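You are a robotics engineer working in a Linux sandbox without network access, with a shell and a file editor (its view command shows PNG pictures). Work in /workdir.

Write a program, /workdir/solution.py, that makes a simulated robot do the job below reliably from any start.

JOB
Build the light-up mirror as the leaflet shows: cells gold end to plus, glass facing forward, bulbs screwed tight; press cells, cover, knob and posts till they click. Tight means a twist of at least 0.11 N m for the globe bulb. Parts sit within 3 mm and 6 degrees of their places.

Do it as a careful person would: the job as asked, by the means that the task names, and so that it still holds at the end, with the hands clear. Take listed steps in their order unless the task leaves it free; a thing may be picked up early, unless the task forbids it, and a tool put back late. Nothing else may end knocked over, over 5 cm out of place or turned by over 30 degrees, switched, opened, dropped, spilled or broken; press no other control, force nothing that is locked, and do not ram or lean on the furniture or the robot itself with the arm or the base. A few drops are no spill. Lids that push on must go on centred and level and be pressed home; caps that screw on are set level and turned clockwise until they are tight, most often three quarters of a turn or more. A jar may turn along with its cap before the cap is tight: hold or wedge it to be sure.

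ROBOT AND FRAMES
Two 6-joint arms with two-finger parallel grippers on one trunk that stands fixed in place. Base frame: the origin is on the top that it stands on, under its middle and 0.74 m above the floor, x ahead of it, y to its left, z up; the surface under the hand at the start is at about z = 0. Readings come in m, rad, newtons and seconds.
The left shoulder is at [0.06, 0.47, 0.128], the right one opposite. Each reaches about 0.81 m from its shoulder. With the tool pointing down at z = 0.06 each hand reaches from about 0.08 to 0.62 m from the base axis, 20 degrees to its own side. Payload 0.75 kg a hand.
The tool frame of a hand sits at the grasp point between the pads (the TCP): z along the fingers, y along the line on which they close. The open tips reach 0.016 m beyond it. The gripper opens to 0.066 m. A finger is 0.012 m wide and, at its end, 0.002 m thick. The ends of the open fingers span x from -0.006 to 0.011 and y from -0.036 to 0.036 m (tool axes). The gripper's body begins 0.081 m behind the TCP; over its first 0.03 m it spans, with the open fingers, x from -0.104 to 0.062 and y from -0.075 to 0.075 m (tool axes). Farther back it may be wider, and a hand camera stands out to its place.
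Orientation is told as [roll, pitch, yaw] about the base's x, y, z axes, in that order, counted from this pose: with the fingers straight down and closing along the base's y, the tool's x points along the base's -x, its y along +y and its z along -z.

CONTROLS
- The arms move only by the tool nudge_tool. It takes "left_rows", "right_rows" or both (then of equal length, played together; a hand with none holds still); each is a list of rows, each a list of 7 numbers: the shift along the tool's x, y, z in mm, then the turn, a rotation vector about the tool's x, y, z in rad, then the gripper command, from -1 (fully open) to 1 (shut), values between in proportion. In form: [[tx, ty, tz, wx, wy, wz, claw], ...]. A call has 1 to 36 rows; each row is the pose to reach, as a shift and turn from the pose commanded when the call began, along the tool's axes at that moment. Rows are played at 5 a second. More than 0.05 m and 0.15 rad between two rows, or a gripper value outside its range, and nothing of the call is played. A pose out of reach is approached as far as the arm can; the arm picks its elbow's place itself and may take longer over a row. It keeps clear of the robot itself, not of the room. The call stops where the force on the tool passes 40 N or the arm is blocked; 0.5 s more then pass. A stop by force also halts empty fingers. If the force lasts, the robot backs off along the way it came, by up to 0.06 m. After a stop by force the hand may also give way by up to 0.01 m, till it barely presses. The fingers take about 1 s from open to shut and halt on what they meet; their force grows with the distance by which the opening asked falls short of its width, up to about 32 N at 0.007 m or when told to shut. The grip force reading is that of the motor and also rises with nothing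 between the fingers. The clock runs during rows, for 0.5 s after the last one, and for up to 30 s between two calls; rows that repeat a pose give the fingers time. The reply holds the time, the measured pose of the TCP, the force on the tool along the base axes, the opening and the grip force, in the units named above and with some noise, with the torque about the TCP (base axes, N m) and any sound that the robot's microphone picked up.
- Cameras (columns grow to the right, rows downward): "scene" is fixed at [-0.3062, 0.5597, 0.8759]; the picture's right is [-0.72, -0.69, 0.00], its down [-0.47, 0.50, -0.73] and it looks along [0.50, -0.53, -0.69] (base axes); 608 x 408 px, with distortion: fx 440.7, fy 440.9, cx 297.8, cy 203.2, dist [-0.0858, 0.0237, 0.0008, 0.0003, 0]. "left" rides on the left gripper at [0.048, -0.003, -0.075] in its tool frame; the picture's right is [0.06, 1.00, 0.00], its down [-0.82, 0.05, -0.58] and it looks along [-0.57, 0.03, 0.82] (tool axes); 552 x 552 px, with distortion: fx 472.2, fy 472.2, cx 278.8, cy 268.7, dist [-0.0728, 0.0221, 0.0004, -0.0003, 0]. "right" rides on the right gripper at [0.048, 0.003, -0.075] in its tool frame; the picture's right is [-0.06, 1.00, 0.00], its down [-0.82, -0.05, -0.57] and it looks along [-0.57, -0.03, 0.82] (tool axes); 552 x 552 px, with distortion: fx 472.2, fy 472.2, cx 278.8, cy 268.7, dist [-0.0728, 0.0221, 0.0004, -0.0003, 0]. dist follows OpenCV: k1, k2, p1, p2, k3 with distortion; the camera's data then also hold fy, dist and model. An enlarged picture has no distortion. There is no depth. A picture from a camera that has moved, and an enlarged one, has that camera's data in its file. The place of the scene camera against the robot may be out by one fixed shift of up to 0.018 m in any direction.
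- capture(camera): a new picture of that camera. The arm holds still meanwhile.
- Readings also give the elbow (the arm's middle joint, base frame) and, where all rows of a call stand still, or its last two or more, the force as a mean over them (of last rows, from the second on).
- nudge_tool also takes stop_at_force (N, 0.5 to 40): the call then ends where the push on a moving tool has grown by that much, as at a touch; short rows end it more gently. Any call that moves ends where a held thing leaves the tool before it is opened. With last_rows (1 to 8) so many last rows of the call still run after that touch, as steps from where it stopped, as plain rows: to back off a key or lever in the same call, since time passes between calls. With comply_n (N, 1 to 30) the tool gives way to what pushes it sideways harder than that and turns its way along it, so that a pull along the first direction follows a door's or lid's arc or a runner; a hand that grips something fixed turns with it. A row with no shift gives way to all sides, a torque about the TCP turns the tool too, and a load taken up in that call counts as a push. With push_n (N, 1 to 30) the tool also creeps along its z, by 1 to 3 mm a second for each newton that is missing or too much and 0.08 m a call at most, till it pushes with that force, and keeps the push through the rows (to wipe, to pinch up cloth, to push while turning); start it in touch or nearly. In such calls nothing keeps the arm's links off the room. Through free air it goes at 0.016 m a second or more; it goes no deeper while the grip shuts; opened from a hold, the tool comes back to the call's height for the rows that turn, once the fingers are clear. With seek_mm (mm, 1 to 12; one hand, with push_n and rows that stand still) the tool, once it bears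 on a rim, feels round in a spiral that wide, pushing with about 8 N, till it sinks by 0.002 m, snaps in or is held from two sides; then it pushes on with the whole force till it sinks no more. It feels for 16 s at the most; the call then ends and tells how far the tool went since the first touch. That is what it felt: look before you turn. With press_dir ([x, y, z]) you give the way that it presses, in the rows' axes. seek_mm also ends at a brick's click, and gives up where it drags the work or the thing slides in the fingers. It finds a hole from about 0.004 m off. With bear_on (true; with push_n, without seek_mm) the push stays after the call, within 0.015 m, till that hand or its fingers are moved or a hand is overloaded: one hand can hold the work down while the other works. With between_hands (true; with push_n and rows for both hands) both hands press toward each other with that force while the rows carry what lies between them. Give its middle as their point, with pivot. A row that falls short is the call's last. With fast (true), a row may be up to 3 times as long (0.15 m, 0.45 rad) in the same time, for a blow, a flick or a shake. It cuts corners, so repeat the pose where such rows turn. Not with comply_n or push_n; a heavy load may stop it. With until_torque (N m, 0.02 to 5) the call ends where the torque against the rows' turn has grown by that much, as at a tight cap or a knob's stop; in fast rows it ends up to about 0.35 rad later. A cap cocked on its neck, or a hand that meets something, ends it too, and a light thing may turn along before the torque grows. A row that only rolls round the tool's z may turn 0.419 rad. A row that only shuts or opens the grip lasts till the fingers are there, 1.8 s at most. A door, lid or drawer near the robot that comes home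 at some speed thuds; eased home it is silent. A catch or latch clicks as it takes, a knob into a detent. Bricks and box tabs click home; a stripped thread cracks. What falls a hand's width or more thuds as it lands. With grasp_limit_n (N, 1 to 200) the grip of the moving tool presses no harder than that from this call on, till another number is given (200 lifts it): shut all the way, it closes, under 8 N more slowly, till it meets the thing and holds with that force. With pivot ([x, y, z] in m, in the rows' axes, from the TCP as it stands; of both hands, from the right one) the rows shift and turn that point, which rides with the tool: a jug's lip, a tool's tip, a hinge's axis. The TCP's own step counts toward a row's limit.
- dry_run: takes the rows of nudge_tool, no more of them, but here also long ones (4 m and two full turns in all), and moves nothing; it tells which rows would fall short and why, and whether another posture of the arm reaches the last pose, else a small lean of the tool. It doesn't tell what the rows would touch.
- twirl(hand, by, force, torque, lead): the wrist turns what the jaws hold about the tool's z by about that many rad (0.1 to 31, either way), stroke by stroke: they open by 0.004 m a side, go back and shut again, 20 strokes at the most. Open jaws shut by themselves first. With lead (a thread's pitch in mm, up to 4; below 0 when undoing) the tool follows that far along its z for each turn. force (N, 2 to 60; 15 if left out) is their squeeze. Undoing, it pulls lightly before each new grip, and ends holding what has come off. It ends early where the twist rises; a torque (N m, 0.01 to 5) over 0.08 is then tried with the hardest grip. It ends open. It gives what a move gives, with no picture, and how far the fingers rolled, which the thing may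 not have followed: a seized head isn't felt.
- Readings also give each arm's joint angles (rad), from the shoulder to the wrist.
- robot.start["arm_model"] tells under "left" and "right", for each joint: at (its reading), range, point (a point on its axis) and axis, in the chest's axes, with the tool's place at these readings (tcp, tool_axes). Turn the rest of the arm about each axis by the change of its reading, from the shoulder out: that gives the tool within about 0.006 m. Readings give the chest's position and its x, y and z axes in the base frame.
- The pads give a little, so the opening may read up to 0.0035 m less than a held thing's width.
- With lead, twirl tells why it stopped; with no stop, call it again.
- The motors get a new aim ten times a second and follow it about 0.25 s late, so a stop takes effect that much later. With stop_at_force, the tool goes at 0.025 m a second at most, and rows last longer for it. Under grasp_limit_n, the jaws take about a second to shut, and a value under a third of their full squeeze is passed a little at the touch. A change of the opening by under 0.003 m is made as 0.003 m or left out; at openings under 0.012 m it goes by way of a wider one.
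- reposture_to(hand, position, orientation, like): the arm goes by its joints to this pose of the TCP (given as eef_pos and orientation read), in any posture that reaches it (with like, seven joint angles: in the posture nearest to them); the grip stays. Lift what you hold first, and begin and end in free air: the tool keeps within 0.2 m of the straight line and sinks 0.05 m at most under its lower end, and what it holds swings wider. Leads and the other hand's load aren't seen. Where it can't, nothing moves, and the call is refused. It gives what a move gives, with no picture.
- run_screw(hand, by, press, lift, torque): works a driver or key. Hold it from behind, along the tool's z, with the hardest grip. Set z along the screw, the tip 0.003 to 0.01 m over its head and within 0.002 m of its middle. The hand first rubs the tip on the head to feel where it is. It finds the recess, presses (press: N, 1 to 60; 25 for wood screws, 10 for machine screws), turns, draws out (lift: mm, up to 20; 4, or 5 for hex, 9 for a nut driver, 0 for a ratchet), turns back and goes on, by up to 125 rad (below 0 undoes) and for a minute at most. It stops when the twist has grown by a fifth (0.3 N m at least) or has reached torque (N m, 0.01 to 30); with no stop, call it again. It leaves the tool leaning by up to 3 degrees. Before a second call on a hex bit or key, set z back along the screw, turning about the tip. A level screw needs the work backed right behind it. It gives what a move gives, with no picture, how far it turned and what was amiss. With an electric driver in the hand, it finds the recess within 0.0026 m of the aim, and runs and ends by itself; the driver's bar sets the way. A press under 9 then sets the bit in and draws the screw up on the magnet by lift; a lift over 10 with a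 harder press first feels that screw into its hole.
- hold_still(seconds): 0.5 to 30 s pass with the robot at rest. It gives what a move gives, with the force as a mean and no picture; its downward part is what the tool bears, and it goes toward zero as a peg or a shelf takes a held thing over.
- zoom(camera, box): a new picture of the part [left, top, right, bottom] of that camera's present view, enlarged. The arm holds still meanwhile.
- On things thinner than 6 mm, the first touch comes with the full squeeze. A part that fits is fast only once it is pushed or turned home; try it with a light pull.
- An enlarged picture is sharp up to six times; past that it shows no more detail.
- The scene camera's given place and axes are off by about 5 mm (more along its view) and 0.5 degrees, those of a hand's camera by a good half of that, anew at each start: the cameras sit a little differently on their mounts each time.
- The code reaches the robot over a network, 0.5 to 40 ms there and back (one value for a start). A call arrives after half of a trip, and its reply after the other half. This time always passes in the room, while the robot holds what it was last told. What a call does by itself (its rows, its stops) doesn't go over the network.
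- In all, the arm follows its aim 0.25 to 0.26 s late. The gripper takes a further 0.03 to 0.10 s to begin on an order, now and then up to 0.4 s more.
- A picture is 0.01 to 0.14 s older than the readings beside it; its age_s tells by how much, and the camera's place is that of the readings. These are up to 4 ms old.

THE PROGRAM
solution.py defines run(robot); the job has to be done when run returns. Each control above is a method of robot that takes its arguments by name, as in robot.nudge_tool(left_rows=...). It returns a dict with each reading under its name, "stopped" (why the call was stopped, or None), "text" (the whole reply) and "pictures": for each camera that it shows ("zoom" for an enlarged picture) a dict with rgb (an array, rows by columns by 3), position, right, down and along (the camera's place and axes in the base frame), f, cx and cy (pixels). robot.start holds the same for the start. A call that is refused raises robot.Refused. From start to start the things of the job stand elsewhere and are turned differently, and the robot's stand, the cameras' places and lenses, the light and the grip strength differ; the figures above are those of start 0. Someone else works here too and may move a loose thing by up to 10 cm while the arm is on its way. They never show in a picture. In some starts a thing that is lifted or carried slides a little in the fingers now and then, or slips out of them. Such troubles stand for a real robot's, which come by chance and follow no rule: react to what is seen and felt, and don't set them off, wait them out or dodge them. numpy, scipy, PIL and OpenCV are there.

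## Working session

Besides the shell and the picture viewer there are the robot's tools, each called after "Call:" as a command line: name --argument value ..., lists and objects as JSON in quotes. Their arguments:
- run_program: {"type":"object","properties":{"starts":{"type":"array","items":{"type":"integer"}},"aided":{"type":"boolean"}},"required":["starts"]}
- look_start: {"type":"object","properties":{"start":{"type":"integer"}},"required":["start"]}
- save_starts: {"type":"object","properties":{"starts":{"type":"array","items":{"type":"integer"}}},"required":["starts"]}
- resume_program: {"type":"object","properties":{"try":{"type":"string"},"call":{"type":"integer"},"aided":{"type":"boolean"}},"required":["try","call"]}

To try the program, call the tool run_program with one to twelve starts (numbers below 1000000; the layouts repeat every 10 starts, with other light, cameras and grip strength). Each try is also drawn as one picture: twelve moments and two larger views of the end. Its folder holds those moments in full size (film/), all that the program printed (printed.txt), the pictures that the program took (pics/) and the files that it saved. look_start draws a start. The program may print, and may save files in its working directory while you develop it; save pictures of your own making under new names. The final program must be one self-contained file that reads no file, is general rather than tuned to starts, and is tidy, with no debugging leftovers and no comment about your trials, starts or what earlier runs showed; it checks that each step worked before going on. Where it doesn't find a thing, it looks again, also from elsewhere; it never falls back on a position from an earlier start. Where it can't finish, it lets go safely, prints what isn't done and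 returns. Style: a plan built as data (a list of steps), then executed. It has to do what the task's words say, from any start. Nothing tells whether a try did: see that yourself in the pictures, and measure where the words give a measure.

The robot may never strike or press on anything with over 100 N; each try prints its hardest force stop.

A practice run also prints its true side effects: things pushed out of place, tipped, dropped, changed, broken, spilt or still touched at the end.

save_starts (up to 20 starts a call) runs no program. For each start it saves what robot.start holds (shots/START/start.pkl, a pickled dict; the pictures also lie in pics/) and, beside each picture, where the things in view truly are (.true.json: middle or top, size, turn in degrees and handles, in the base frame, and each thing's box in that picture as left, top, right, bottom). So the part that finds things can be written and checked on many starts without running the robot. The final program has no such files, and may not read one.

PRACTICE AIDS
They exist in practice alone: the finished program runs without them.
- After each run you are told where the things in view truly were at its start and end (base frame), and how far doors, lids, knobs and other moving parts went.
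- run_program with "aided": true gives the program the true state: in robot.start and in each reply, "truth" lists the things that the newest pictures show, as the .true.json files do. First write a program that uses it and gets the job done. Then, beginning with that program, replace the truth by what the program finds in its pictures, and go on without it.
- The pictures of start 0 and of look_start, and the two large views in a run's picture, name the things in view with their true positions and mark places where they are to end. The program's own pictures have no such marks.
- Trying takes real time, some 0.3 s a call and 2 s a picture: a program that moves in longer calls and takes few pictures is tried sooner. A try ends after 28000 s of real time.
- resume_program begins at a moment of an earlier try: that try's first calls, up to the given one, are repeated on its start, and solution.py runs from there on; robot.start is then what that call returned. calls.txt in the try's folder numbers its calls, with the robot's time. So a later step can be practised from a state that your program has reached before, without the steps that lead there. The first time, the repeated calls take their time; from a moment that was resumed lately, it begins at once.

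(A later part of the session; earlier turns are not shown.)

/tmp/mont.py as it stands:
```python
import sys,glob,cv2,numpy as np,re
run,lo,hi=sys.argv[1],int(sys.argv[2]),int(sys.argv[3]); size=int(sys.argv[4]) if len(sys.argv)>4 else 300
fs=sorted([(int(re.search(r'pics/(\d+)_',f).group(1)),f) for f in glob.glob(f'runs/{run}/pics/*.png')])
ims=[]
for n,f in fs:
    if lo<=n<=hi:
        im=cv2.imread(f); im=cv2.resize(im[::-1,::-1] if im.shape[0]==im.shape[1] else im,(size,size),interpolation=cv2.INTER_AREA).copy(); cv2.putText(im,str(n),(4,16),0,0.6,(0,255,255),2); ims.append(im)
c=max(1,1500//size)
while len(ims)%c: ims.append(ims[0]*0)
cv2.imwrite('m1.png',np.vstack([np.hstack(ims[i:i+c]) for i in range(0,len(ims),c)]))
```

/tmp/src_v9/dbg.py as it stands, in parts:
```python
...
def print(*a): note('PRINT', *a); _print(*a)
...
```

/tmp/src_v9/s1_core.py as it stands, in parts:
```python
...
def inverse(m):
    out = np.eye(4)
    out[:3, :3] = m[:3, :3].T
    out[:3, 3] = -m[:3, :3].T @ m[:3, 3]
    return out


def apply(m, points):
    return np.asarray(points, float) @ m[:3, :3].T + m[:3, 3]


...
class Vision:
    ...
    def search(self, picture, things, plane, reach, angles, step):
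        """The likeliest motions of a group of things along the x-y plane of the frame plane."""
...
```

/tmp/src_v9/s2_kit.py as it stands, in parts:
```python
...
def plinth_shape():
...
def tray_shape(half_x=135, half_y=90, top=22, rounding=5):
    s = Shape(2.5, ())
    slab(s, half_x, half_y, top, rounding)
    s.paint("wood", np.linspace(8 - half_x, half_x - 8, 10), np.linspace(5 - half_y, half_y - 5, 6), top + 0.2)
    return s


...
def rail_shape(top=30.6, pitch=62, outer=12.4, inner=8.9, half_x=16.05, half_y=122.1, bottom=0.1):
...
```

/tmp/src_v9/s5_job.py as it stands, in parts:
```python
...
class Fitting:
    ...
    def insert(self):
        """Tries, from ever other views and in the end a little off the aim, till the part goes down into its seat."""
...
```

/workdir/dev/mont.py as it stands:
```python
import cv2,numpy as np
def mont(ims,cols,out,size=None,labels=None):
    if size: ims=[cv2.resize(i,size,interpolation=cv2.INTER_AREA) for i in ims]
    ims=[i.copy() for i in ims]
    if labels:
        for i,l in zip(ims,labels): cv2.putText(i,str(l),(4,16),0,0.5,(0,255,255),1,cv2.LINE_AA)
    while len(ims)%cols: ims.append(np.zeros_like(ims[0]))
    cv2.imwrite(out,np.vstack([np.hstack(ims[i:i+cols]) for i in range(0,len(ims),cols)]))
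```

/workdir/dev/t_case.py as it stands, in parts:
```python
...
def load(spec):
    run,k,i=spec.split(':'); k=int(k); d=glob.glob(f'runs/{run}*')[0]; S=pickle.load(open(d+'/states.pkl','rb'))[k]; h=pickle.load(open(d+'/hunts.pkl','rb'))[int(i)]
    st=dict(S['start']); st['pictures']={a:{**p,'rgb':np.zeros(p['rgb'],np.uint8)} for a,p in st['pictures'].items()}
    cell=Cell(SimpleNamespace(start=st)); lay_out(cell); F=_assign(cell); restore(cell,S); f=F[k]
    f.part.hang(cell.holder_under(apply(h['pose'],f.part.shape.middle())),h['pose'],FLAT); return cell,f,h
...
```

View /workdir/m1.png

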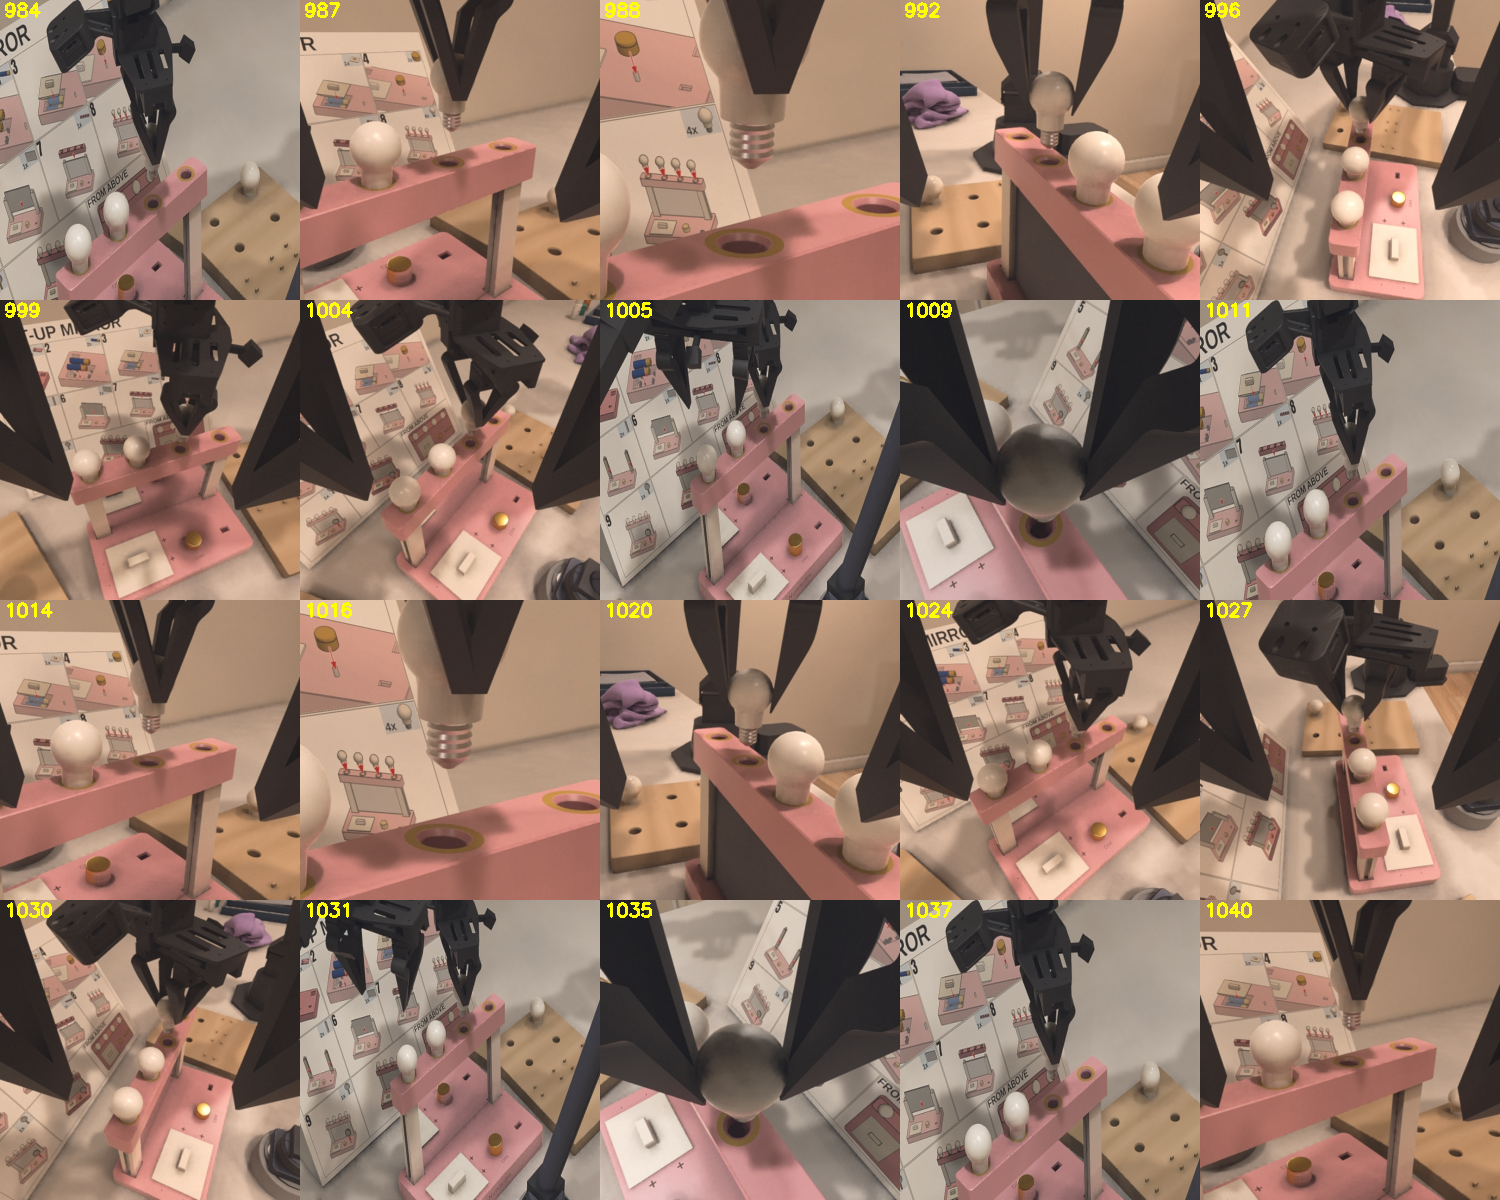

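```bash
cd /workdir; export OMP_NUM_THREADS=1 OPENBLAS_NUM_THREADS=1; sed -n 460,512p src/s1_core.py; cat src/s2_kit.py; cat runs/034_start86/pics/987_zoom.json
```

```text
        """Masks of the visible points of a thing's outline and of each of its colours."""
        points, _ = thing.shape.outline(apply(inverse(place), picture.camera.pose[:3, 3]))
        outline, *spots = self._in_view(picture, thing, place, [points, *thing.shape.spots.values()])
        return outline, dict(zip(thing.shape.spots, spots))

    @staticmethod
    def trace(picture, thing, place, mask):
        """World points, pixels, normals and pixel lengths of the masked points of an outline."""
        camera = picture.camera.pose
        points, directions = thing.shape.outline(apply(inverse(place), camera[:3, 3]))
        to_camera = inverse(camera) @ place
        pixels = picture.project(apply(to_camera, points[mask]))
        along = picture.project(apply(to_camera, points[mask] + 0.1 * directions[mask])) - pixels
        length = norm(along, axis=1) + 1e-9
        normals = along[:, ::-1] * (-1, 1) / length[:, None]
        return apply(place, points[mask]), pixels, normals, length * 10 * thing.shape.step

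    @staticmethod
    def _gradient(picture, points, normals):
        """Pixels that each world point moves along its normal, per world motion."""
        camera = picture.camera.pose
        local = apply(inverse(camera), points)
        pull = np.c_[normals, -(normals * local[:, :2]).sum(1) / local[:, 2]] * picture.focal / local[:, 2:]
        pull = pull @ camera[:3, :3].T
        return np.c_[pull, np.cross(points, pull)]

    def _solve(self, picture, prior, terms):
        """One step of the iterated filter. Returns the covariance that goes with the new mean."""
        count = len(prior)
        total, pull = np.zeros((count, count)), np.zeros(count)
        for thing, points, gradient, misses, weights in terms:
            relative = thing.locate()[1] - picture.camera.locate()[1]
            information = gradient.T @ (gradient * weights[:, None])
            to_world = adjoint(pose(points.mean(0)))
            floor = to_world @ np.diag(spread(0.08, 0.08) ** 2) @ to_world.T
            temper = np.linalg.inv(np.eye(6) + information @ floor)
            total += relative.T @ temper @ information @ relative
            pull += relative.T @ temper @ gradient.T @ (weights * misses)
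        cov = np.linalg.solve(np.eye(count) + self.belief.cov @ total, self.belief.cov)
        self.belief.mean = prior + cov @ (pull + total @ (self.belief.mean - prior))
        return (cov + cov.T) / 2

    def _align(self, picture, things, prior, widest):
        """Draws the outlines onto the picture's edges, within an ever narrower band."""
        cov, masks, bands = self.belief.cov, {}, {}
        for turn in range(9):
            terms = []
            for thing in things:
                place, jacobian = thing.locate()
                if turn in (0, 4):
                    masks[thing] = self.visible(picture, thing, place)[0]
                if masks[thing].sum() < 8:
                    continue


# ---------------------------------------------------------------- the kit
# A part's frame has the axes of the finished mirror: x to its back, y to the left, z up.

def slab(shape, half_x, half_y, top, rounding, openings=(), bottom=0.3):
    """A plate with rounded corners and softened edges."""
    outline = []
    for k in (1, -1):
        x, y = half_x - rounding - 1, half_y - rounding - 1
        shape.rod((k * (half_x - 1), -y, top - 1), (k * (half_x - 1), y, top - 1), 1)
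        shape.rod((-x, k * (half_y - 1), top - 1), (x, k * (half_y - 1), top - 1), 1)
        for j in (1, -1):
            centre = np.array([k * (half_x - rounding), j * (half_y - rounding), 0])
            for angle in np.arange(4) * 30 * DEG:
                outline.append(centre + rounding * np.array([k * np.cos(angle), j * np.sin(angle), 0]))
    shape.rectangle((0, 0, bottom), half_x - 0.2, half_y - 0.2, rounding + 1)
    shape.solids.append(Solid(outline + [p + Z * top for p in outline], openings))


def plinth_shape():
    s = Shape(2.0, ())
    bay, holes = (-25, 62, 34, 40), [(45, 100, 10.3, 12.3), (45, -100, 10.3, 12.3), (-30, -92, 3.3, 6.3)]
    slab(s, 70, 125, 30, 10, [(x, y, a + 1.5, b + 1.5) for x, y, a, b in [bay] + holes])
    for (x, y, a, b), wide, deep in [(bay, 1, 1)] + [(hole, 1.5, 2) for hole in holes]:
        s.rectangle((x, y, 30 - deep), a, b)
        s.rectangle((x, y, 30), a + wide, b + wide)
    for x in (-40.5, -9.5):
        for side in (0.75, -0.75):
            for k in (1, -1):
                s.line((x + side, 11 + k, 30), (x + side, 11 + 4 * k, 30))
                s.line((x + k, 11 + side, 30), (x + 4 * k, 11 + side, 30))
    s.cylinder((-30, -30, 32), (-30, -30, 41), 3)
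    s.paint("pink", (-64, -45, -15, 20, 64), np.linspace(-116, 0, 6), 30.2)
    s.paint("pink", (-64, 22, 64), np.linspace(20, 116, 5), 30.2)
    return s


def tray_shape(half_x=135, half_y=90, top=22, rounding=5):
    s = Shape(2.5, ())
    slab(s, half_x, half_y, top, rounding)
    s.paint("wood", np.linspace(8 - half_x, half_x - 8, 10), np.linspace(5 - half_y, half_y - 5, 6), top + 0.2)
    return s


def cell_shape(radius=8.9, minus=32.3, band=-14.2, plus=-30.7):
    s = Shape(axis=Y)
    s.cylinder((0, plus, 0), (0, minus, 0), radius)
    for y, inset in ((minus, 0.3), (band, 0), (plus, 0.3)):
        s.ring((0, y, 0), radius - inset, Y)
    for angle in np.arange(8) * 45 * DEG:
        x, z = 9.1 * np.cos(angle), 9.1 * np.sin(angle)
        s.paint("blue", x, np.linspace(-8, 28, 5), z)
        s.paint("gold", x, (-28, -23, -18), z)
    return s


def cover_shape(under=6.5, top=8.5, grip_x=6, grip_y=15.6, height=22, skirt_x=33.7, skirt_y=39.7, chamfer=1.5):
    s = Shape()
    s.block((-37, -43, under), (37, 43, top), 2)
    s.block((-grip_x, -grip_y, top), (grip_x, grip_y, height), 1.5)
    s.block((-skirt_x, -skirt_y, chamfer), (skirt_x, skirt_y, under + 1), 2)
    s.rectangle((0, 0, 0), skirt_x - chamfer, skirt_y - chamfer)
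    s.paint("white", (-30, -18, 18, 30), (-35, -12, 12, 35), top + 0.2)
    return s


def knob_shape(radius=12.85, seam=12, top=16.2, rim=12.2):
    s = Shape(1.2, ((0, 0, 0), (180, 0, 0), (90, 0, 0)), Z)
    s.cylinder((0, 0, 0), (0, 0, 16), radius)
    s.ring((0, 0, 0), radius)
    s.ring((0, 0, 0), 4.3)
    s.ring((0, 0, seam), radius)
    s.ring((0, 0, top), rim)
    s.paint("gold", (-7, 0, 7), (-7, 0, 7), 17)
    for angle in np.arange(12) * 30 * DEG:
        s.paint("gold", 13.1 * np.cos(angle), 13.1 * np.sin(angle), (3, 6, 9))
    return s


def post_shape(half_x=9.9, half_y=11.9, foot=1.2, seam=23.9, shoulder=144.1, groove=3.6, mouth=6.15, peg=6,
               chamfer=1.55):
    s = Shape(1.8, ((0, 0, 0), (90, 0, 0), (0, 90, 0)))
    s.solids.append(Solid(corners((-half_x, -half_y, foot), (half_x, half_y, shoulder))))
    s.block((-peg, -peg, shoulder - 1), (peg, peg, 155 - chamfer))
    s.rectangle((0, 0, 155), peg - chamfer, peg - chamfer)
    s.rectangle((0, 0, 0), half_x - foot, half_y - foot)
    s.rectangle((0, 0, foot), half_x, half_y)
    s.rectangle((0, 0, seam), half_x, half_y)
    for k in (1, -1):
        for x in (half_x, mouth):
            s.line((k * x, -11, shoulder), (k * x, 11, shoulder))
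        for y in (half_y, -half_y):
            s.line((k * half_x, y, 3), (k * half_x, y, shoulder - 1))
            s.line((k * groove, y, 28), (k * groove, y, shoulder - 12))
            s.line((k * mouth, y, shoulder), (k * half_x, y, shoulder))
    return s


def mirror_shape(half_x=2.8, half_y=91.9, height=119):
    s = Shape(2.0)
    s.block((-half_x, -half_y, 0), (half_x, half_y, height))
    s.paint("slate", half_x + 0.3, np.linspace(-75, 75, 6), np.linspace(25, 105, 4))
    return s


def rail_shape(top=30.6, pitch=62, outer=12.4, inner=8.9, half_x=16.05, half_y=122.1, bottom=0.1):
    s = Shape(2.0)
    slab(s, half_x, half_y, top, 4, bottom=bottom)
    for y in pitch * np.array([-1.5, -0.5, 0.5, 1.5]):
        s.ring((0, y, top + 0.1), outer)
        s.ring((0, y, top + 0.1), inner)
    s.paint("pink", (-10, 10), (-114, -62, 0, 62, 114), top + 0.2)
    s.paint("pink", (-16.1, 16.1), np.linspace(-105, 105, 8), 15)
    return s


def bulb_shape(radius=16.4, neck=9.95, collar=15.4, screw=6.6, inset=0.25):
    s = Shape(1.2, ((74, 0, 0), (40, 0, 0)), Z)
    s.ball((0, 0, 40.5), radius)
    s.cylinder((0, 0, collar + 1), (0, 0, 22), neck)
    s.solids.append(Solid(np.vstack([circle(Z * z, r, Z, 16)[0] for z, r in ((22, neck), (30, 12.6))])))
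    s.ring((0, 0, collar), neck - inset)
    s.cylinder((0, 0, 4), (0, 0, collar), screw)
    s.paint("white", (-7, 0, 7), (-7, 0, 7), 40.5 + radius)
    return s


def magnifier_shape(centre=70.2, radius=27.3, half=4.2, glass=24.7, stem_x=2.8, stem_y=5.9):
    s = Shape(1.5, ((0, 90, 0), (0, -90, 0)))
    s.cylinder((-half, 0, centre), (half, 0, centre), radius)
    for x in (half, -half):
        s.ring((x * 0.9, 0, centre), radius - 0.2, X)
    s.ring((-half, 0, centre), glass, X)
    s.block((-stem_x, -stem_y, 0), (stem_x, stem_y, centre - radius + 1))
    for angle in np.arange(16) * 22.5 * DEG:
        s.paint("gold", 0, 28.2 * np.cos(angle), centre + 28.2 * np.sin(angle))
    s.paint("gold", half + 0.3, (-14, 0, 14), centre + np.array([-14, 0, 14]))
    return s


def finger_shape(opening):
    """The edges of a hand's fingers that its own camera sees, in the tool frame."""
    s = Shape(0.8)
    for k in (1, -1):
        def point(x, y, z):
            return x, k * (opening / 2 + y), z
        s.line(point(7.7, 0, 14.8), point(-0.5, 0, 14.9))
        s.line(point(-2.2, 0.2, 13.1), point(-23.3, 6.0, -45))
        s.line(point(8.3, 3.45, 13.3), point(14.0, 15.8, -15))
    return s
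{"position": [0.0412, 0.1451, 0.282], "right": [0.5698, 0.821, -0.0329], "down": [0.3168, -0.1825, 0.9308], "along": [0.7582, -0.5408, -0.3641], "f": 656.5, "cx": 305.3, "cy": 292.4, "age_s": 0.037}
```

```bash
cd /workdir; export OMP_NUM_THREADS=1 OPENBLAS_NUM_THREADS=1; cat > dev/casts.py <<'E'
import sys,glob,pickle,cv2,numpy as np
sys.path.insert(0,'/tmp'); import final_v9 as S
shapes={'plinth':(S.plinth_shape(),'pink'),'rail':(S.rail_shape(),'pink'),'bulb tray':(S.tray_shape(),'wood'),'frame tray':(S.tray_shape(half_y=88,top=24),'wood')}
for d in sorted(sum([glob.glob(f'runs/{r}_start*') for r in sys.argv[1:]],[])):
    try: L=pickle.load(open(d+'/log.pkl','rb'))
    except Exception as e: continue
    R={}
    for e in L[:60]:
        rgb=cv2.imdecode(e['raw'],1)
        r,g,b=cv2.split(np.log(cv2.GaussianBlur(rgb.astype(np.float32),(0,0),1.5)+25)); lay=np.dstack([(r+g+b)/3,r-g,(r+g)/2-b])
        for name,p,good,_ in e['things']:
            if name in shapes and good:
                sh,c=shapes[name]; P=S.apply(S.inverse(e['pose'])@p,sh.spots[c]); px=(P[:,:2]/P[:,2:]*e['f']+e['c']).astype(int)
                ok=(px>4).all(1)&(px<np.array(rgb.shape[1::-1])-5).all(1)&(P[:,2]>30)
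                v=lay[px[ok,1],px[ok,0]]; v=v[v[:,0]>np.log(85)]
                if len(v)>8: R.setdefault((e['cam'],c),[]).append(np.median(v,0))
    print(d[5:], ' | '.join(cam[0]+' '+' '.join('%.2f,%5.2f'%tuple(np.median(R[cam,c],0)[1:]) if (cam,c) in R else '    -     ' for c in('pink','wood')) for cam in('left','right','scene')))
E
python dev/casts.py 031 032 033 030 029 028 2>&1 | tail -60
```

```text
028_start50 l 0.23, 0.11 0.09, 0.20 | r 0.27, 0.16 0.16, 0.25 | s 0.26, 0.15 0.13, 0.19
028_start51 l 0.28, 0.16 0.15, 0.24 | r 0.26, 0.12 0.13, 0.21 | s 0.28, 0.15 0.13, 0.22
028_start52 l 0.30, 0.19 0.17, 0.28 | r 0.29, 0.16 0.16, 0.22 | s 0.25, 0.14 0.14, 0.22
028_start53 l 0.29, 0.18 0.16, 0.25 | r 0.30, 0.17 0.17, 0.26 | s 0.29, 0.16 0.17, 0.27
028_start54 l 0.26, 0.14 0.13, 0.24 | r 0.28, 0.13 0.16, 0.21 | s 0.26, 0.14 0.13, 0.19
028_start55 l 0.26, 0.15 0.14, 0.24 | r 0.27, 0.15 0.15, 0.26 | s 0.28, 0.18 0.14, 0.27
028_start56 l 0.25, 0.12 0.12, 0.20 | r 0.24, 0.10 0.11, 0.18 | s 0.27, 0.15 0.14, 0.21
028_start57 l 0.22, 0.08 0.09, 0.17 | r 0.27, 0.11 0.13, 0.18 | s 0.26, 0.12 0.13, 0.16
029_start30 l 0.25, 0.13 0.13, 0.22 | r 0.28, 0.15 0.17, 0.24 | s 0.14, 0.01 0.04, 0.12
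029_start31 l 0.22, 0.12 0.14, 0.23 | r 0.27, 0.14 0.16, 0.24 | s 0.22, 0.13 0.10, 0.21
029_start32 l 0.30, 0.15 0.16, 0.24 | r 0.25, 0.14 0.13, 0.24 | s 0.25, 0.14 0.14, 0.24
029_start33 l 0.28, 0.18 0.15, 0.26 | r 0.23, 0.12 0.11, 0.20 | s 0.28, 0.16 0.16, 0.26
029_start34 l 0.25, 0.13 0.13, 0.22 | r 0.27, 0.14 0.13, 0.21 | s 0.22, 0.08 0.09, 0.18
029_start35 l 0.25, 0.14 0.12, 0.21 | r 0.26, 0.14 0.14, 0.24 | s 0.28, 0.15 0.15, 0.26
029_start36 l 0.24, 0.11 0.11, 0.19 | r 0.25, 0.11 0.12, 0.19 | s 0.26, 0.12 0.12, 0.22
029_start37 l 0.26, 0.13 0.12, 0.21 | r 0.25, 0.13 0.13, 0.23 | s 0.24, 0.13 0.12, 0.24
030_start40 l 0.26, 0.13 0.13, 0.23 | r 0.27, 0.14 0.15, 0.22 | s 0.32, 0.20 0.19, 0.29
030_start41 l 0.25, 0.13 0.15, 0.23 | r 0.29, 0.17 0.17, 0.27 | s 0.29, 0.19 0.16, 0.28
030_start42 l 0.27, 0.14 0.13, 0.20 | r 0.25, 0.11 0.13, 0.22 | s 0.28, 0.15 0.16, 0.24
030_start43 l 0.26, 0.16 0.15, 0.26 | r 0.26, 0.15 0.14, 0.25 | s 0.25, 0.15 0.14, 0.24
030_start44 l 0.28, 0.17 0.15, 0.27 | r 0.28, 0.18 0.16, 0.27 | s 0.28, 0.17 0.16, 0.26
030_start45 l 0.28, 0.15 0.16, 0.21 | r 0.26, 0.13 0.15, 0.23 | s 0.21, 0.10 0.10, 0.17
030_start46 l 0.27, 0.14 0.12, 0.20 | r 0.24, 0.08 0.12, 0.18 | s 0.28, 0.14 0.14, 0.23
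030_start47 l 0.26, 0.16 0.14, 0.26 | r 0.26, 0.14 0.13, 0.18 | s 0.31, 0.21 0.18, 0.29
030_start48 l 0.29, 0.17 0.16, 0.25 | r 0.26, 0.15 0.15, 0.26 | s 0.26, 0.14 0.14, 0.23
030_start49 l 0.27, 0.13 0.15, 0.24 | r 0.28, 0.14 0.16, 0.24 | s 0.26, 0.16 0.14, 0.26
031_start60 l 0.30, 0.18 0.17, 0.27 | r 0.26, 0.19 0.15, 0.26 | s 0.28, 0.16 0.16, 0.20
031_start61 l 0.28, 0.16 0.14, 0.25 | r 0.28, 0.14 0.17, 0.23 | s 0.31, 0.20 0.19, 0.31
031_start62 l 0.25, 0.13 0.12, 0.22 | r 0.16, 0.11 0.15, 0.21 | s 0.30, 0.16 0.16, 0.23
031_start63 l 0.25, 0.13 0.11, 0.23 | r 0.23, 0.11 0.11, 0.20 | s 0.24, 0.11 0.10, 0.21
031_start64 l 0.28, 0.15 0.14, 0.24 | r 0.25, 0.11 0.11, 0.19 | s 0.28, 0.17 0.15, 0.24
031_start65 l 0.28, 0.16 0.14, 0.25 | r 0.27, 0.17 0.14, 0.26 | s 0.32, 0.20 0.17, 0.27
031_start66 l 0.24, 0.12 0.10, 0.21 | r 0.24, 0.13 0.12, 0.20 | s 0.24, 0.09 0.10, 0.18
031_start67 l 0.25, 0.12 0.11, 0.22 | r 0.29, 0.14 0.16, 0.22 | s 0.27, 0.16 0.13, 0.23
031_start68 l 0.33, 0.21 0.18, 0.29 | r 0.24, 0.12 0.14, 0.20 | s 0.27, 0.17 0.15, 0.25
031_start69 l 0.30, 0.21 0.15, 0.29 | r 0.29, 0.19 0.16, 0.26 | s 0.29, 0.16 0.14, 0.23
032_start70 l 0.27, 0.16 0.13, 0.24 | r 0.27, 0.16 0.16, 0.26 | s 0.28, 0.17 0.16, 0.23
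032_start71 l 0.28, 0.16 0.14, 0.26 | r 0.25, 0.13 0.13, 0.21 | s 0.25, 0.14 0.11, 0.20
032_start72 l 0.28, 0.17 0.14, 0.26 | r 0.28, 0.15 0.16, 0.21 | s 0.28, 0.16 0.14, 0.23
032_start73 l 0.25, 0.13 0.12, 0.22 | r 0.30, 0.19 0.17, 0.30 | s 0.25, 0.15 0.13, 0.23
032_start74 l 0.26, 0.13 0.13, 0.23 | r 0.26, 0.13 0.12, 0.22 | s 0.32, 0.21 0.19, 0.32
032_start75 l 0.27, 0.14 0.13, 0.22 | r 0.29, 0.14 0.17, 0.23 | s 0.28, 0.14 0.14, 0.20
032_start76 l 0.21, 0.06 0.07, 0.14 | r 0.21, 0.09 0.10, 0.20 | s 0.26, 0.14 0.13, 0.24
032_start77 l 0.29, 0.16 0.15, 0.26 | r 0.29, 0.17 0.17, 0.24 | s 0.23, 0.06 0.11, 0.17
032_start78 l 0.28, 0.15 0.14, 0.23 | r 0.26, 0.14 0.13, 0.19 | s 0.27, 0.14 0.13, 0.23
032_start79 l 0.26, 0.10 0.11, 0.20 | r 0.24, 0.07 0.12, 0.15 | s 0.25, 0.12 0.10, 0.20
032_start80 l 0.28, 0.16 0.14, 0.25 | r 0.27, 0.15 0.14, 0.23 | s 0.25, 0.12 0.12, 0.23
032_start81 l 0.32, 0.19 0.18, 0.27 | r 0.28, 0.14 0.15, 0.21 | s 0.28, 0.14 0.15, 0.23
033_start70 l 0.28, 0.16 0.13, 0.26 | r 0.27, 0.16 0.15, 0.25 | s 0.28, 0.16 0.15, 0.22
033_start71 l 0.28, 0.16 0.14, 0.24 | r 0.24, 0.12 0.13, 0.22 | s 0.25, 0.13 0.11, 0.20
033_start72 l 0.28, 0.17 0.14, 0.25 | r 0.27, 0.15 0.15, 0.21 | s 0.28, 0.16 0.13, 0.22
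033_start73 l 0.25, 0.14 0.12, 0.23 | r 0.29, 0.19 0.17, 0.28 | s 0.26, 0.15 0.13, 0.23
033_start74 l 0.27, 0.13 0.13, 0.23 | r 0.25, 0.13 0.12, 0.22 | s 0.31, 0.21 0.19, 0.32
033_start75 l 0.27, 0.14 0.13, 0.22 | r 0.28, 0.14 0.16, 0.23 | s 0.28, 0.14 0.14, 0.21
033_start76 l 0.21, 0.06 0.07, 0.15 | r 0.21, 0.10 0.11, 0.19 | s 0.25, 0.14 0.13, 0.25
033_start77 l 0.29, 0.16 0.15, 0.26 | r 0.28, 0.17 0.16, 0.25 | s 0.23, 0.05 0.11, 0.16
```

```bash
cd /workdir; export OMP_NUM_THREADS=1 OPENBLAS_NUM_THREADS=1; cat > /tmp/c2.py <<'E'
import glob,cv2,numpy as np,re
seen={}
for d in sorted(glob.glob('runs/0*_start*'))+sorted(glob.glob('shots/*')):
    n=int(re.search(r'(\d+)$',d).group(1))
    if n in seen: continue
    o=[]
    for cam in('left','right','scene'):
        f=glob.glob(d+f'/pics/000_{cam}.png')
        if not f: break
        rgb=cv2.imread(f[0])[...,::-1]
        r,g,b=cv2.split(np.log(cv2.GaussianBlur(rgb.astype(np.float32),(0,0),1.5)+25)); lay=np.dstack([(r+g+b)/3,r-g,(r+g)/2-b]).reshape(-1,3)
        v=lay[lay[:,0]>np.percentile(lay[:,0],70)]
        o.append(np.median(v,0))
    else: seen[n]=np.array(o)
A=np.array([seen[k] for k in sorted(seen)]); K=np.array(sorted(seen)); print(len(A))
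np.set_printoptions(precision=3,suppress=True)
for i,c in enumerate(('left','right','scene')):
    print(c,'mean',A[:,i].mean(0),'sd',A[:,i].std(0),'min',A[:,i].min(0),'max',A[:,i].max(0),K[A[:,i,2].argsort()[-4:]],K[A[:,i,2].argsort()[:4]])
print(seen[86])
E
python /tmp/c2.py
```

```text
92
left mean [5.317 0.043 0.09 ] sd [0.084 0.027 0.035] min [ 4.962 -0.041 -0.001] max [5.534 0.144 0.207] [69 17 68 86] [76 88 57 85]
right mean [5.343 0.041 0.079] sd [0.069 0.022 0.03 ] min [ 5.164 -0.038 -0.011] max [5.588 0.09  0.148] [60 91 17 23] [21 79 18 85]
scene mean [5.278 0.054 0.097] sd [0.061 0.028 0.041] min [ 5.065 -0.053 -0.029] max [5.43 0.14 0.28] [40 47 74 55] [30 77 34  2]
[[5.338 0.144 0.207]
 [5.294 0.068 0.096]
 [5.217 0.068 0.103]]
```

```bash
cd /workdir; grep -v "nudge_tool$\|zoom$\|hold_still$" runs/034_start90/calls.txt | head; grep -v "nudge_tool$\|zoom$\|hold_still$" runs/034_start91/calls.txt | head; cat runs/034_start90/printed.txt; cat src/s3_arm.py
```

```text
8 20.6 s reposture_to
34 64.9 s reposture_to
128 236.1 s reposture_to
173 373.4 s reposture_to
666 1200.8 s reposture_to
669 1205.4 s reposture_to
774 1422.3 s reposture_to
777 1427.7 s reposture_to
895 1642.6 s reposture_to
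915 1675.7 s reposture_to
8 21.4 s reposture_to
35 70.0 s reposture_to
430 746.5 s reposture_to
473 883.5 s reposture_to
682 1256.0 s reposture_to
685 1260.6 s reposture_to
790 1479.3 s reposture_to
793 1484.7 s reposture_to
907 1706.0 s reposture_to
927 1742.1 s reposture_to
cell: the right arm was stopped
the mirror is built


# ---------------------------------------------------------------- arms

JOINTS = [0, 1, 3, 4, 5, 6]
STIFFNESS = np.array([43, 265, 227, 15, 74, 10]) * 1000.0       # N mm per rad
SLACK = np.array([1.2, 1.2, 1.5, 4, 4, 4]) / 1000               # joint errors that change with the posture
SIDEWAYS = np.array([1, 0, 0, 1, 0, 1], bool)                   # joints that may rest while the hand goes down
MOUNT = spread((2.3, 2.3, 3.5), 0.4)                            # how far a hand's camera may be from its given place
OPEN = 66.0
PADS, TIPS = np.array([2.5, 0, 8]), np.array([3.5, 0, 16])     # in the tool frame
FINGERS_DOWN = turned(Y, np.pi)
FINGER = [(x, y, 16) for x in (-2.5, 9.7) for y in (-0.8, 3.8)] + [(x, y, -15) for x in (-14, 17) for y in (0, 17)] \
    + [(x, y, z) for x in (-28, 31) for y in (2, 27) for z in (-48, -80)]
FINGER_SOLIDS = [Solid(np.array(FINGER) * (1, k, 1)) for k in (1, -1)]
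HAND_SOLIDS = [Solid(corners((-24, -78, -106), (24, 78, -74))), Solid(corners((20, -14, -100), (66, 14, -64))),
               Solid(corners((-106, -34, -150), (-45, 34, -95))), Solid(corners((-40, -40, -230), (40, 40, -100)))]
TIP_BALLS = np.array([(3 + k * x, r, z, r) for x, z, r in ((4.2, 12.5, 3), (5.5, 4, 4.5), (7, -6, 6.5), (8, -17, 9))
                      for k in (1, -1)])
FINGER_BALLS = np.array([(-9, 12, -32, 13), (11, 12, -32, 13), (-15, 14, -55, 15), (17, 14, -55, 15)])
HAND_BALLS = np.array([(x, y, -92, 17) for x in (-9, 9) for y in (-62, -37, -12, 12, 37, 62)]
                      + [(48, 0, -78, 15), (-78, 14, -122, 30), (-78, -14, -122, 30)]
                      + [(0, 0, -130, 36), (0, 0, -180, 40)])


def pointing(place, heading, lean=0.0):
    """A tool pose whose camera looks towards heading and whose fingers lean that way (degrees)."""
    return pose(place, Z * heading * DEG) @ turned(Y, -lean * DEG) @ FINGERS_DOWN


def reading(reply, side):
    roll, pitch, yaw = reply[side + "_orientation"]
    place = np.array(reply[side + "_eef_pos"]) * 1000
    return pose(place, Z * yaw) @ turned(Y, pitch) @ turned(X, roll) @ FINGERS_DOWN


class Arm:
    """One arm. Poses are true poses of the tool, as far as they are known; joints are as the motors read."""

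    def __init__(self, cell, side):
        start, belief = cell.robot.start, cell.belief
        model, chest = start["arm_model"][side], np.array(start["chest position"]) * 1000
        self.cell, self.side = cell, side
        self.home, self.limits = np.array(model["at"])[JOINTS], np.array(model["range"])[JOINTS]
        self.pivots = np.array(model["point"])[JOINTS] * 1000 + chest
        self.axes = np.array([unit(axis) for axis in np.array(model["axis"])[JOINTS]])
        self.twists = np.array([np.r_[np.c_[np.cross(np.eye(3), axis), np.cross(pivot, axis)], np.zeros((1, 4))]
                                for pivot, axis in zip(self.pivots, self.axes)])
        self.tool = frame(*model["tool_axes"], np.array(model["tcp"]) * 1000 + chest)
        self.foot = np.array([(*self.pivots[0, :2], z, radius) for z, radius in ((0, 85), (50, 70), (110, 55))])
        self.base = Link(belief, np.eye(4), spread((3, 3, 2), (0.5, 0.5, 0.7)))
        self.offsets = Link(belief, np.eye(4), np.array([1, 1, 1, 3, 3, 3]) * DEG)
        self.slack = Link(belief, np.eye(4), SLACK)
        self.camera = Camera(belief, side, start["pictures"][side], self, reading(start, side), MOUNT)
        self.fingers = Thing(belief, "fingers", None, self, pose(), spread(0.05, 0.02))
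        self.joints, self.fingers.known = self.home, True
        self.read(start)
        self.aim, self.lag, self.trend, self.command = self.joints, np.zeros(6), np.zeros(6), None
        self.drag = np.array([[-3, -26, -9, -3, -4, -3], [3, 0, 5, 3, 4, 3]]) / 1000
        self.opening, self.adrift = OPEN, True

    # kinematics

    def _chain(self, joints):
        """The tool's pose, and a point on and the axis of each joint."""
        angles = (joints - self.home)[:, None, None]
        steps = np.eye(4) + np.sin(angles) * self.twists + (1 - np.cos(angles)) * self.twists @ self.twists
        for k in range(1, 6):
            steps[k] = steps[k - 1] @ steps[k]
        pivots = (steps[:, :3, :3] @ self.pivots[:, :, None])[..., 0] + steps[:, :3, 3]
        return steps[5] @ self.tool, pivots, (steps[:, :3, :3] @ self.axes[:, :, None])[..., 0]

    def _invert(self, goal, joints):
        for _ in range(25):
            m, pivots, axes = self._chain(joints)
            miss = np.r_[goal[:3, 3] - m[:3, 3], rotation_vector(goal @ inverse(m))]
            if norm(miss[:3]) < 0.01 and norm(miss[3:]) < 5e-5:
                return joints
            step = np.linalg.lstsq(np.c_[np.cross(axes, m[:3, 3] - pivots), axes].T, miss, rcond=None)[0]
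            joints = joints + step * min(1, 0.4 / abs(step).max())
        return None

    def _true_chain(self, joints):
        base = pose(self.base.error[:3], self.base.error[3:])
        m, pivots, axes = self._chain(joints + self.offsets.error + self.slack.error)
        return base @ m, apply(base, pivots), axes @ base[:3, :3].T

    def locate(self):
        m, pivots, axes = self._true_chain(self.joints)
        jacobian = self.base.after(None)[1]
        jacobian[:, self.offsets.at] = jacobian[:, self.slack.at] = np.c_[np.cross(pivots, axes), axes].T
        return m, jacobian

    def pose_at(self, joints):
        return self._true_chain(joints)[0]

    @property
    def pose(self):
        return self.pose_at(self.joints)

    @property
    def pads(self):
        """The frame whose x-y plane lies between the pads, with its x level."""
        across = self.pose[:3, 1]
        level = np.cross(Z, across)
        return frame(level, np.cross(across, level), across, apply(self.pose, PADS))

    def solve(self, goal, near=None, margin=0.04):
        """The joints that truly put the tool at goal, or None."""
        error = self.offsets.error + self.slack.error
        if near is None:
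            bearing = np.arctan2(*(goal[:2, 3] - self.pivots[0, :2])[::-1])
            sideways = pose(turn=-Z * bearing)[:3, :3] @ goal[:3, 1]
            roll = np.arctan2(-sideways[0], sideways[1]) * -(self.axes[5] @ self.tool[:3, 2])
            near = np.array([bearing * self.axes[0, 2], 0, 1.8, 0, 1.3, roll])
        joints = self._invert(inverse(pose(self.base.error[:3], self.base.error[3:])) @ goal, near + error)
        return joints - error if joints is not None and self.allows(joints - error, margin) else None

    def allows(self, joints, margin):
        """Whether the joints are within their ranges, with wrist and elbow bent."""
        inside = (joints > self.limits[:, 0] + margin) & (joints < self.limits[:, 1] - margin)
        return inside.all() and joints[4] > 0.2 and joints[2] > 0.15

    # the room that it takes

    def balls(self, joints, opening=None, tips=True):
        """Balls (centre, radius) that enclose the fingers, the rest of the hand and the arm."""
        m, pivots, _ = self._true_chain(joints)
        half = (self.width if opening is None else opening) / 2
        finger = np.vstack([TIP_BALLS, FINGER_BALLS]) if tips else FINGER_BALLS
        hand = np.vstack([(finger + (0, half, 0, 0)) * (1, k, 1, 1) for k in (1, -1)] + [HAND_BALLS])
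        limbs = np.vstack([np.linspace(pivots[1], pivots[2], 6)[3:], np.linspace(pivots[2], pivots[4], 6)])
        return np.vstack([np.c_[apply(m, hand[:, :3]), hand[:, 3]], np.c_[limbs, np.full(9, 42)]])

    def bodies(self, camera):
        """What of this arm may stand in a camera's way, as poses with solids."""
        m = self.pose
        bodies = [(m @ pose(Y * k * self.width / 2), [solid]) for k, solid in zip((1, -1), FINGER_SOLIDS)]
        if camera is not self.camera:
            _, pivots, _ = self._true_chain(self.joints)
            cube = corners([-38] * 3, [38] * 3)
            limbs = [Solid(np.vstack([pivots[a] + cube, pivots[b] + cube])) for a, b in ((1, 2), (2, 4))]
            bodies += [(m, HAND_SOLIDS), (np.eye(4), limbs)]
        return bodies

    # moving

    def read(self, reply):
        joints = np.array(reply[self.side + "_joint angles"])[JOINTS]
        finer = self._invert(reading(reply, self.side), joints)
        joints = finer if finer is not None and abs(finer - joints).max() < 0.02 else joints
        self.slack.fade(np.exp(-norm(joints - self.joints) / 0.7), SLACK)
        self.joints, self.width = joints, reply[self.side + "_width"] * 1000
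        self.force, self.torque = norm(reply[self.side + "_ft_force"]), reply[self.side + "_wrist_torque"][2]

    def synchronise(self):
        """Makes the commanded pose known, in free air."""
        m = self._chain(self.joints)[0]
        r = (m @ FINGERS_DOWN)[:3, :3]
        angles = [np.arctan2(r[2, 1], r[2, 2]), -np.arcsin(r[2, 0]), np.arctan2(r[1, 0], r[0, 0])]
        self.aim, self.lag = self.joints, np.zeros(6)
        self.command = m
        with suppress(self.cell.robot.Refused):
            self.cell.call("reposture_to", hand=self.side, position=list(m[:3, 3] / 1000), orientation=angles,
                           like=list(np.insert(self.joints, 2, 0)))
            self.command, self.adrift = m, False

    def _drag(self, joints):
        """How far the command must lead each joint against friction, going down and going up."""
        pivots = self._chain(joints)[1]
        return self.drag * (1, norm((pivots[4] - pivots[1])[:2]) / 400, 1, 1, 1, 1)

    def play(self, path, leads=None, **options):
        """Plays one row for each set of joints. The command leads them by their friction, and further by leads.
        False if the torque that was asked for ended it."""
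        commands, last = [], self.command
        for k, joints in enumerate(path):
            self.aim, self.trend = joints, np.clip(self.trend + joints - self.aim, -0.001, 0.001)
            self.lag = np.select([self.trend <= -0.001, self.trend >= 0.001], self._drag(joints), self.lag)
            lead = self.lag + (0 if leads is None else leads[k])
            command = self._chain(np.clip(joints + lead, *(self.limits + (0.012, -0.012)).T))[0]
            step = inverse(last) @ command
            count = int(max(norm(step[:3, 3]) / 48, norm(rotation_vector(step)) / 0.145)) + 1
            commands += [last @ partly(step, i / count) for i in range(1, count + 1)]
            commands[-1] = last = command
        for done in range(0, len(commands), 36):
            steps = [inverse(self.command) @ command for command in commands[done:done + 36]]
            rows = [[*map(float, np.r_[s[:3, 3], rotation_vector(s)]), 1 - self.opening / 33] for s in steps]
            reply = self.cell.call("nudge_tool", **{self.side + "_rows": rows}, **options)
            if "until_torque" in options and "torque" in str(reply["stopped"]):
                return False
            if reply["stopped"] or "out of reach" in reply["text"]:
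                self.lose_track()
                raise Trouble(f"the {self.side} arm was stopped")
            self.command = commands[done + len(steps) - 1]
        return True

    def lose_track(self):
        """After a stop of either arm, the commanded pose is known only roughly."""
        self.command, self.aim, self.adrift = self._chain(self.joints)[0], self.joints, True
        self.lag, self.trend = np.zeros((2, 6))

    def grip(self, opening, force=200):
        self.opening = float(np.clip(opening, 0, OPEN))
        for _ in range(3):
            before = self.width
            rows = [[0, 0, 0, 0, 0, 0, 1 - self.opening / 33]] * 2
            self.cell.call("nudge_tool", **{self.side + "_rows": rows}, grasp_limit_n=force)
            if abs(self.width - self.opening) < 1.5 or abs(self.width - before) < 0.5:
                break

    def straight(self, goal, step=6.0):
        """The joints along a straight line from the present aim to goal."""
        start = self.pose_at(self.aim)
        way = inverse(start) @ goal
        count = int(max(norm(way[:3, 3]) / step, norm(rotation_vector(way)) * 150 / step)) + 1
        path = [self.aim]
        for share in np.arange(1, count + 1) / count:
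            path.append(self.solve(start @ partly(way, share), path[-1], 0.015))
            if path[-1] is None:
                raise NoWay(f"the {self.side} arm cannot reach")
        return path[1:]

    def slide(self, goal, step=6.0):
        path = self.straight(goal, step)
        self.play(path + path[-1:])

    def rise(self, height, step=6.0):
        self.slide(raised(self.pose_at(self.aim), height), step)

    def settle(self, goal, sway=0.02):
        """Comes to rest at goal from a little above, with every joint turning the way it will on going down,
        and learns from the miss how the friction holds the joints back."""
        joints, above = self.solve(goal, self.aim, 0.02), self.solve(raised(goal, 10), self.aim, 0.0)
        if joints is None or above is None:
            raise NoWay(f"the {self.side} arm cannot reach")
        back = 1.5 * (above - joints)
        back = np.where(back < -0.002, -1, 1) * np.maximum(abs(back), sway * np.array([0.8, 0.6, 0.8, 1, 1, 1]))
        if self.pose_at(joints + back)[2, 3] < goal[2, 3] + 6:
            back += above - joints
        start = np.clip(joints + back, *(self.limits + (0.012, -0.012)).T)
        self.play([*np.linspace(self.aim, start, 4)[1:], *np.linspace(start, joints, 9), *[joints] * 3])
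        way, scale = ((back < 0).astype(int), np.arange(6)), self._drag(joints)[0] / self.drag[0]
        self.drag[way] += np.clip(np.where(SIDEWAYS, 0.3, 0.45) * (joints - self.joints) / scale, -0.012, 0.012)
        self.drag += np.maximum(0, self.drag[0] - self.drag[1] + 0.001) * [[-0.5], [0.5]]

    def steady(self, goal, play, marks=((0, 0, 0),)):
        """Settles again and again, till these points of the tool lie within play of their aim, seen from above."""
        for attempt in range(8):
            self.settle(goal)
            miss = apply(self.pose, marks) - apply(goal, marks)
            note("   steady", miss.ravel(), (self.joints - self.aim) * 1000)
            if norm(miss[:, :2], axis=1).max() < play * (0.8 + attempt / 10) and abs(miss[:, 2]).max() < 2.5:
                break
        self.aim = np.where(SIDEWAYS, self.joints, self.aim)
        self.lag[SIDEWAYS] = self.trend[SIDEWAYS] = 0

    def roll(self, angle, drop=0.0, step=0.3, **options):
        """Turns the last joint clockwise, seen from above, while the hand sinks by drop. False if it was stopped."""
        end = self.solve(raised(self.pose_at(self.aim), -drop), self.aim, 0.0) if drop else self.aim
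        end = end + np.eye(6)[5] * angle * np.sign(self.axes[5] @ self.tool[:3, 2])
        path = list(np.linspace(self.aim, end, int(abs(angle) / step) + 2)[1:])
        return self.play(path + path[-1:], **options)

    def twist(self, torque):
        """Turns on, bit by bit, till the hand bears that torque at rest, and relaxes. Tells whether it got there."""
        for _ in range(30):
            self.roll(0.012)
            note("twist", self.joints[5], self.torque)
            if reached := self.torque > torque:
                break
        self.roll(-0.8 * abs(self.aim[5] - self.joints[5]))
        return reached

    def bearing(self):
        """About how hard the hand bears down, in N, from how far it is held above its aim."""
        m, pivots, axes = self._true_chain(self.joints)
        give = (np.cross(axes, m[:3, 3] - pivots)[:, 2] ** 2 / STIFFNESS).sum()
        return (m[2, 3] - self.pose_at(self.aim)[2, 3]) / max(give, 0.6)

    def _level(self):
        """Takes the height that the hand has for its aim."""
        place = self.pose_at(self.aim)
        joints = self.solve(raised(place, self.pose[2, 3] - place[2, 3]), self.aim, 0.0)
        self.aim = self.aim if joints is None else joints

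    def ease(self):
        """Ceases to bear down: each joint rests where it is."""
        self.aim, self.trend, self.lag = self.joints, np.zeros(6), self._drag(self.joints).mean(0)
        self.play([self.aim] * 2)

    def bear_down(self, at, until):
        """Bears down ever harder on the point at, without straying sideways, until that function is true."""
        trim, lead = np.zeros((2, 6))
        for force in range(6, 49, 3):
            self._level()
            if until() or self.force > 33:
                break
            _, pivots, axes = self._true_chain(self.aim)
            trim += 0.5 * (self.aim - self.joints)
            before, lead = lead, trim - force * np.cross(axes, at - pivots)[:, 2] / STIFFNESS
            self.play([self.aim] * 4, [(before + lead) / 2] + [lead] * 3)
            note("press", force, self.force, self.pose[:3, 3] - self.pose_at(self.aim)[:3, 3], self.cell.heard)
        self.play([self.aim] * 3, [lead / 2, 0, 0])

    def travel(self, goal, margins=(22, 15, 9)):
        """Goes to goal through free air, the slower the less room there is."""
        joints = self.solve(goal)
        if joints is None:
            raise NoWay(f"the {self.side} arm cannot reach")
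        if self.adrift:
            self.synchronise()
        margin, stops = next(((m, stops) for m in margins if (stops := self.cell.route(self, joints, m))), (0, None))
        if not stops:
            raise NoWay(f"the {self.side} arm has no free way")
        note(f"narrow way {margin}" if margin < 22 else None)
        path, last = [], self.aim
        for stop in stops:
            path += list(np.linspace(last, stop, int(self.span(last, stop) / (2 * margin - 6)) + 2)[1:])
            last = stop
        path[-1:] = list(np.linspace(path[-2] if len(path) > 1 else self.aim, joints, 3)[1:])
        self.play(path + [joints])

    def span(self, a, b):
        """About how far the hand goes between two sets of joints."""
        reach = norm((self._chain((a + b) / 2)[0][:3, 3] - self.pivots[0])[:2])
        return norm((b - a) * (reach, reach, 350, 280, 280, 280))
```

```bash
cd /workdir; python /tmp/mont.py 034_start90 112 150 250; cp m1.png m2.png; python /tmp/mont.py 034_start91 415 452 250; python -c "
import cv2,numpy as np
cv2.imwrite('m1.png',np.vstack([cv2.imread('m2.png'),cv2.imread('m1.png')]))"
```

```text
(no output)
```

View /workdir/m1.png

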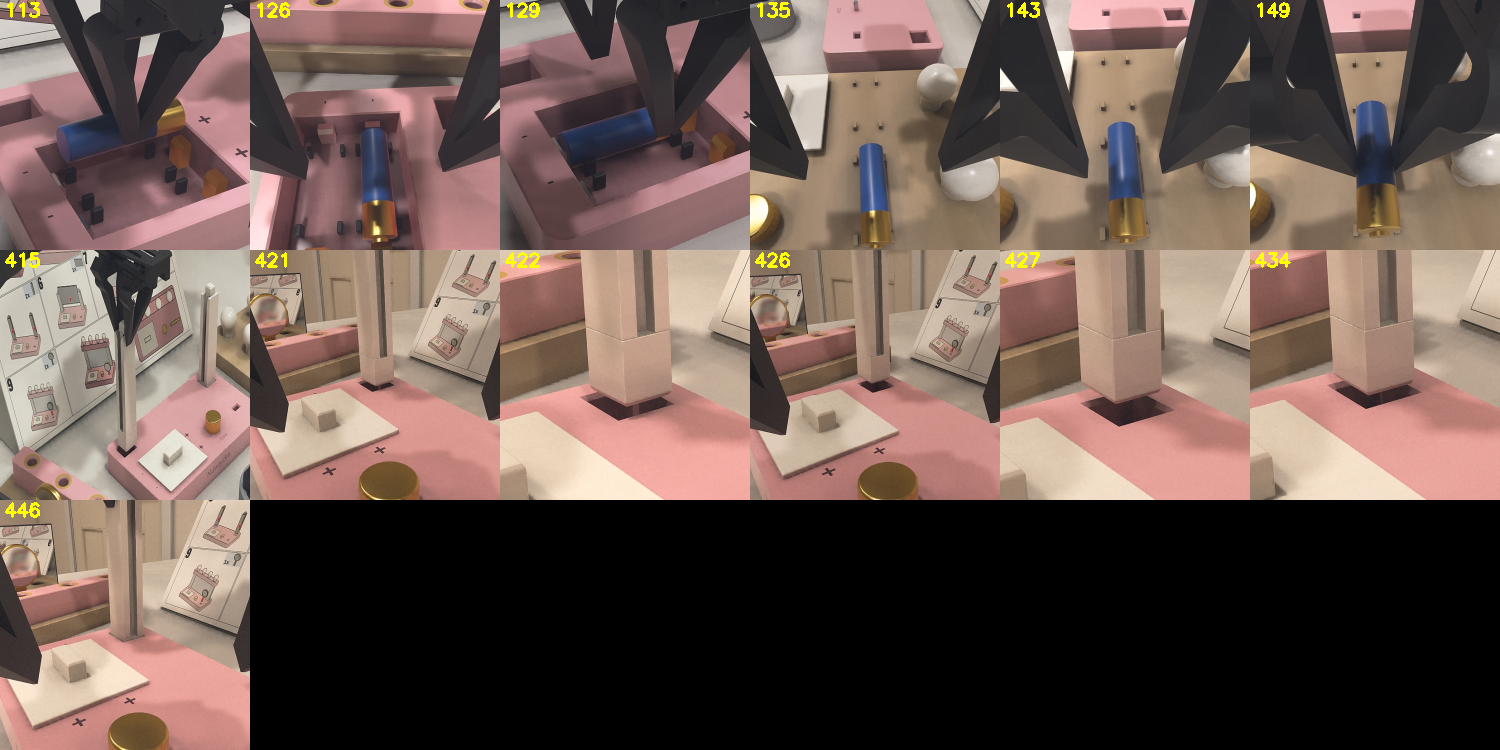

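```bash
cd /workdir; python /tmp/mont.py 034_start90 149 185 250; cp m1.png m2.png; python /tmp/mont.py 034_start91 447 505 250; python -c "
import cv2,numpy as np
cv2.imwrite('m1.png',np.vstack([cv2.imread('m2.png'),cv2.imread('m1.png')]))"
```

```text
(no output)
```

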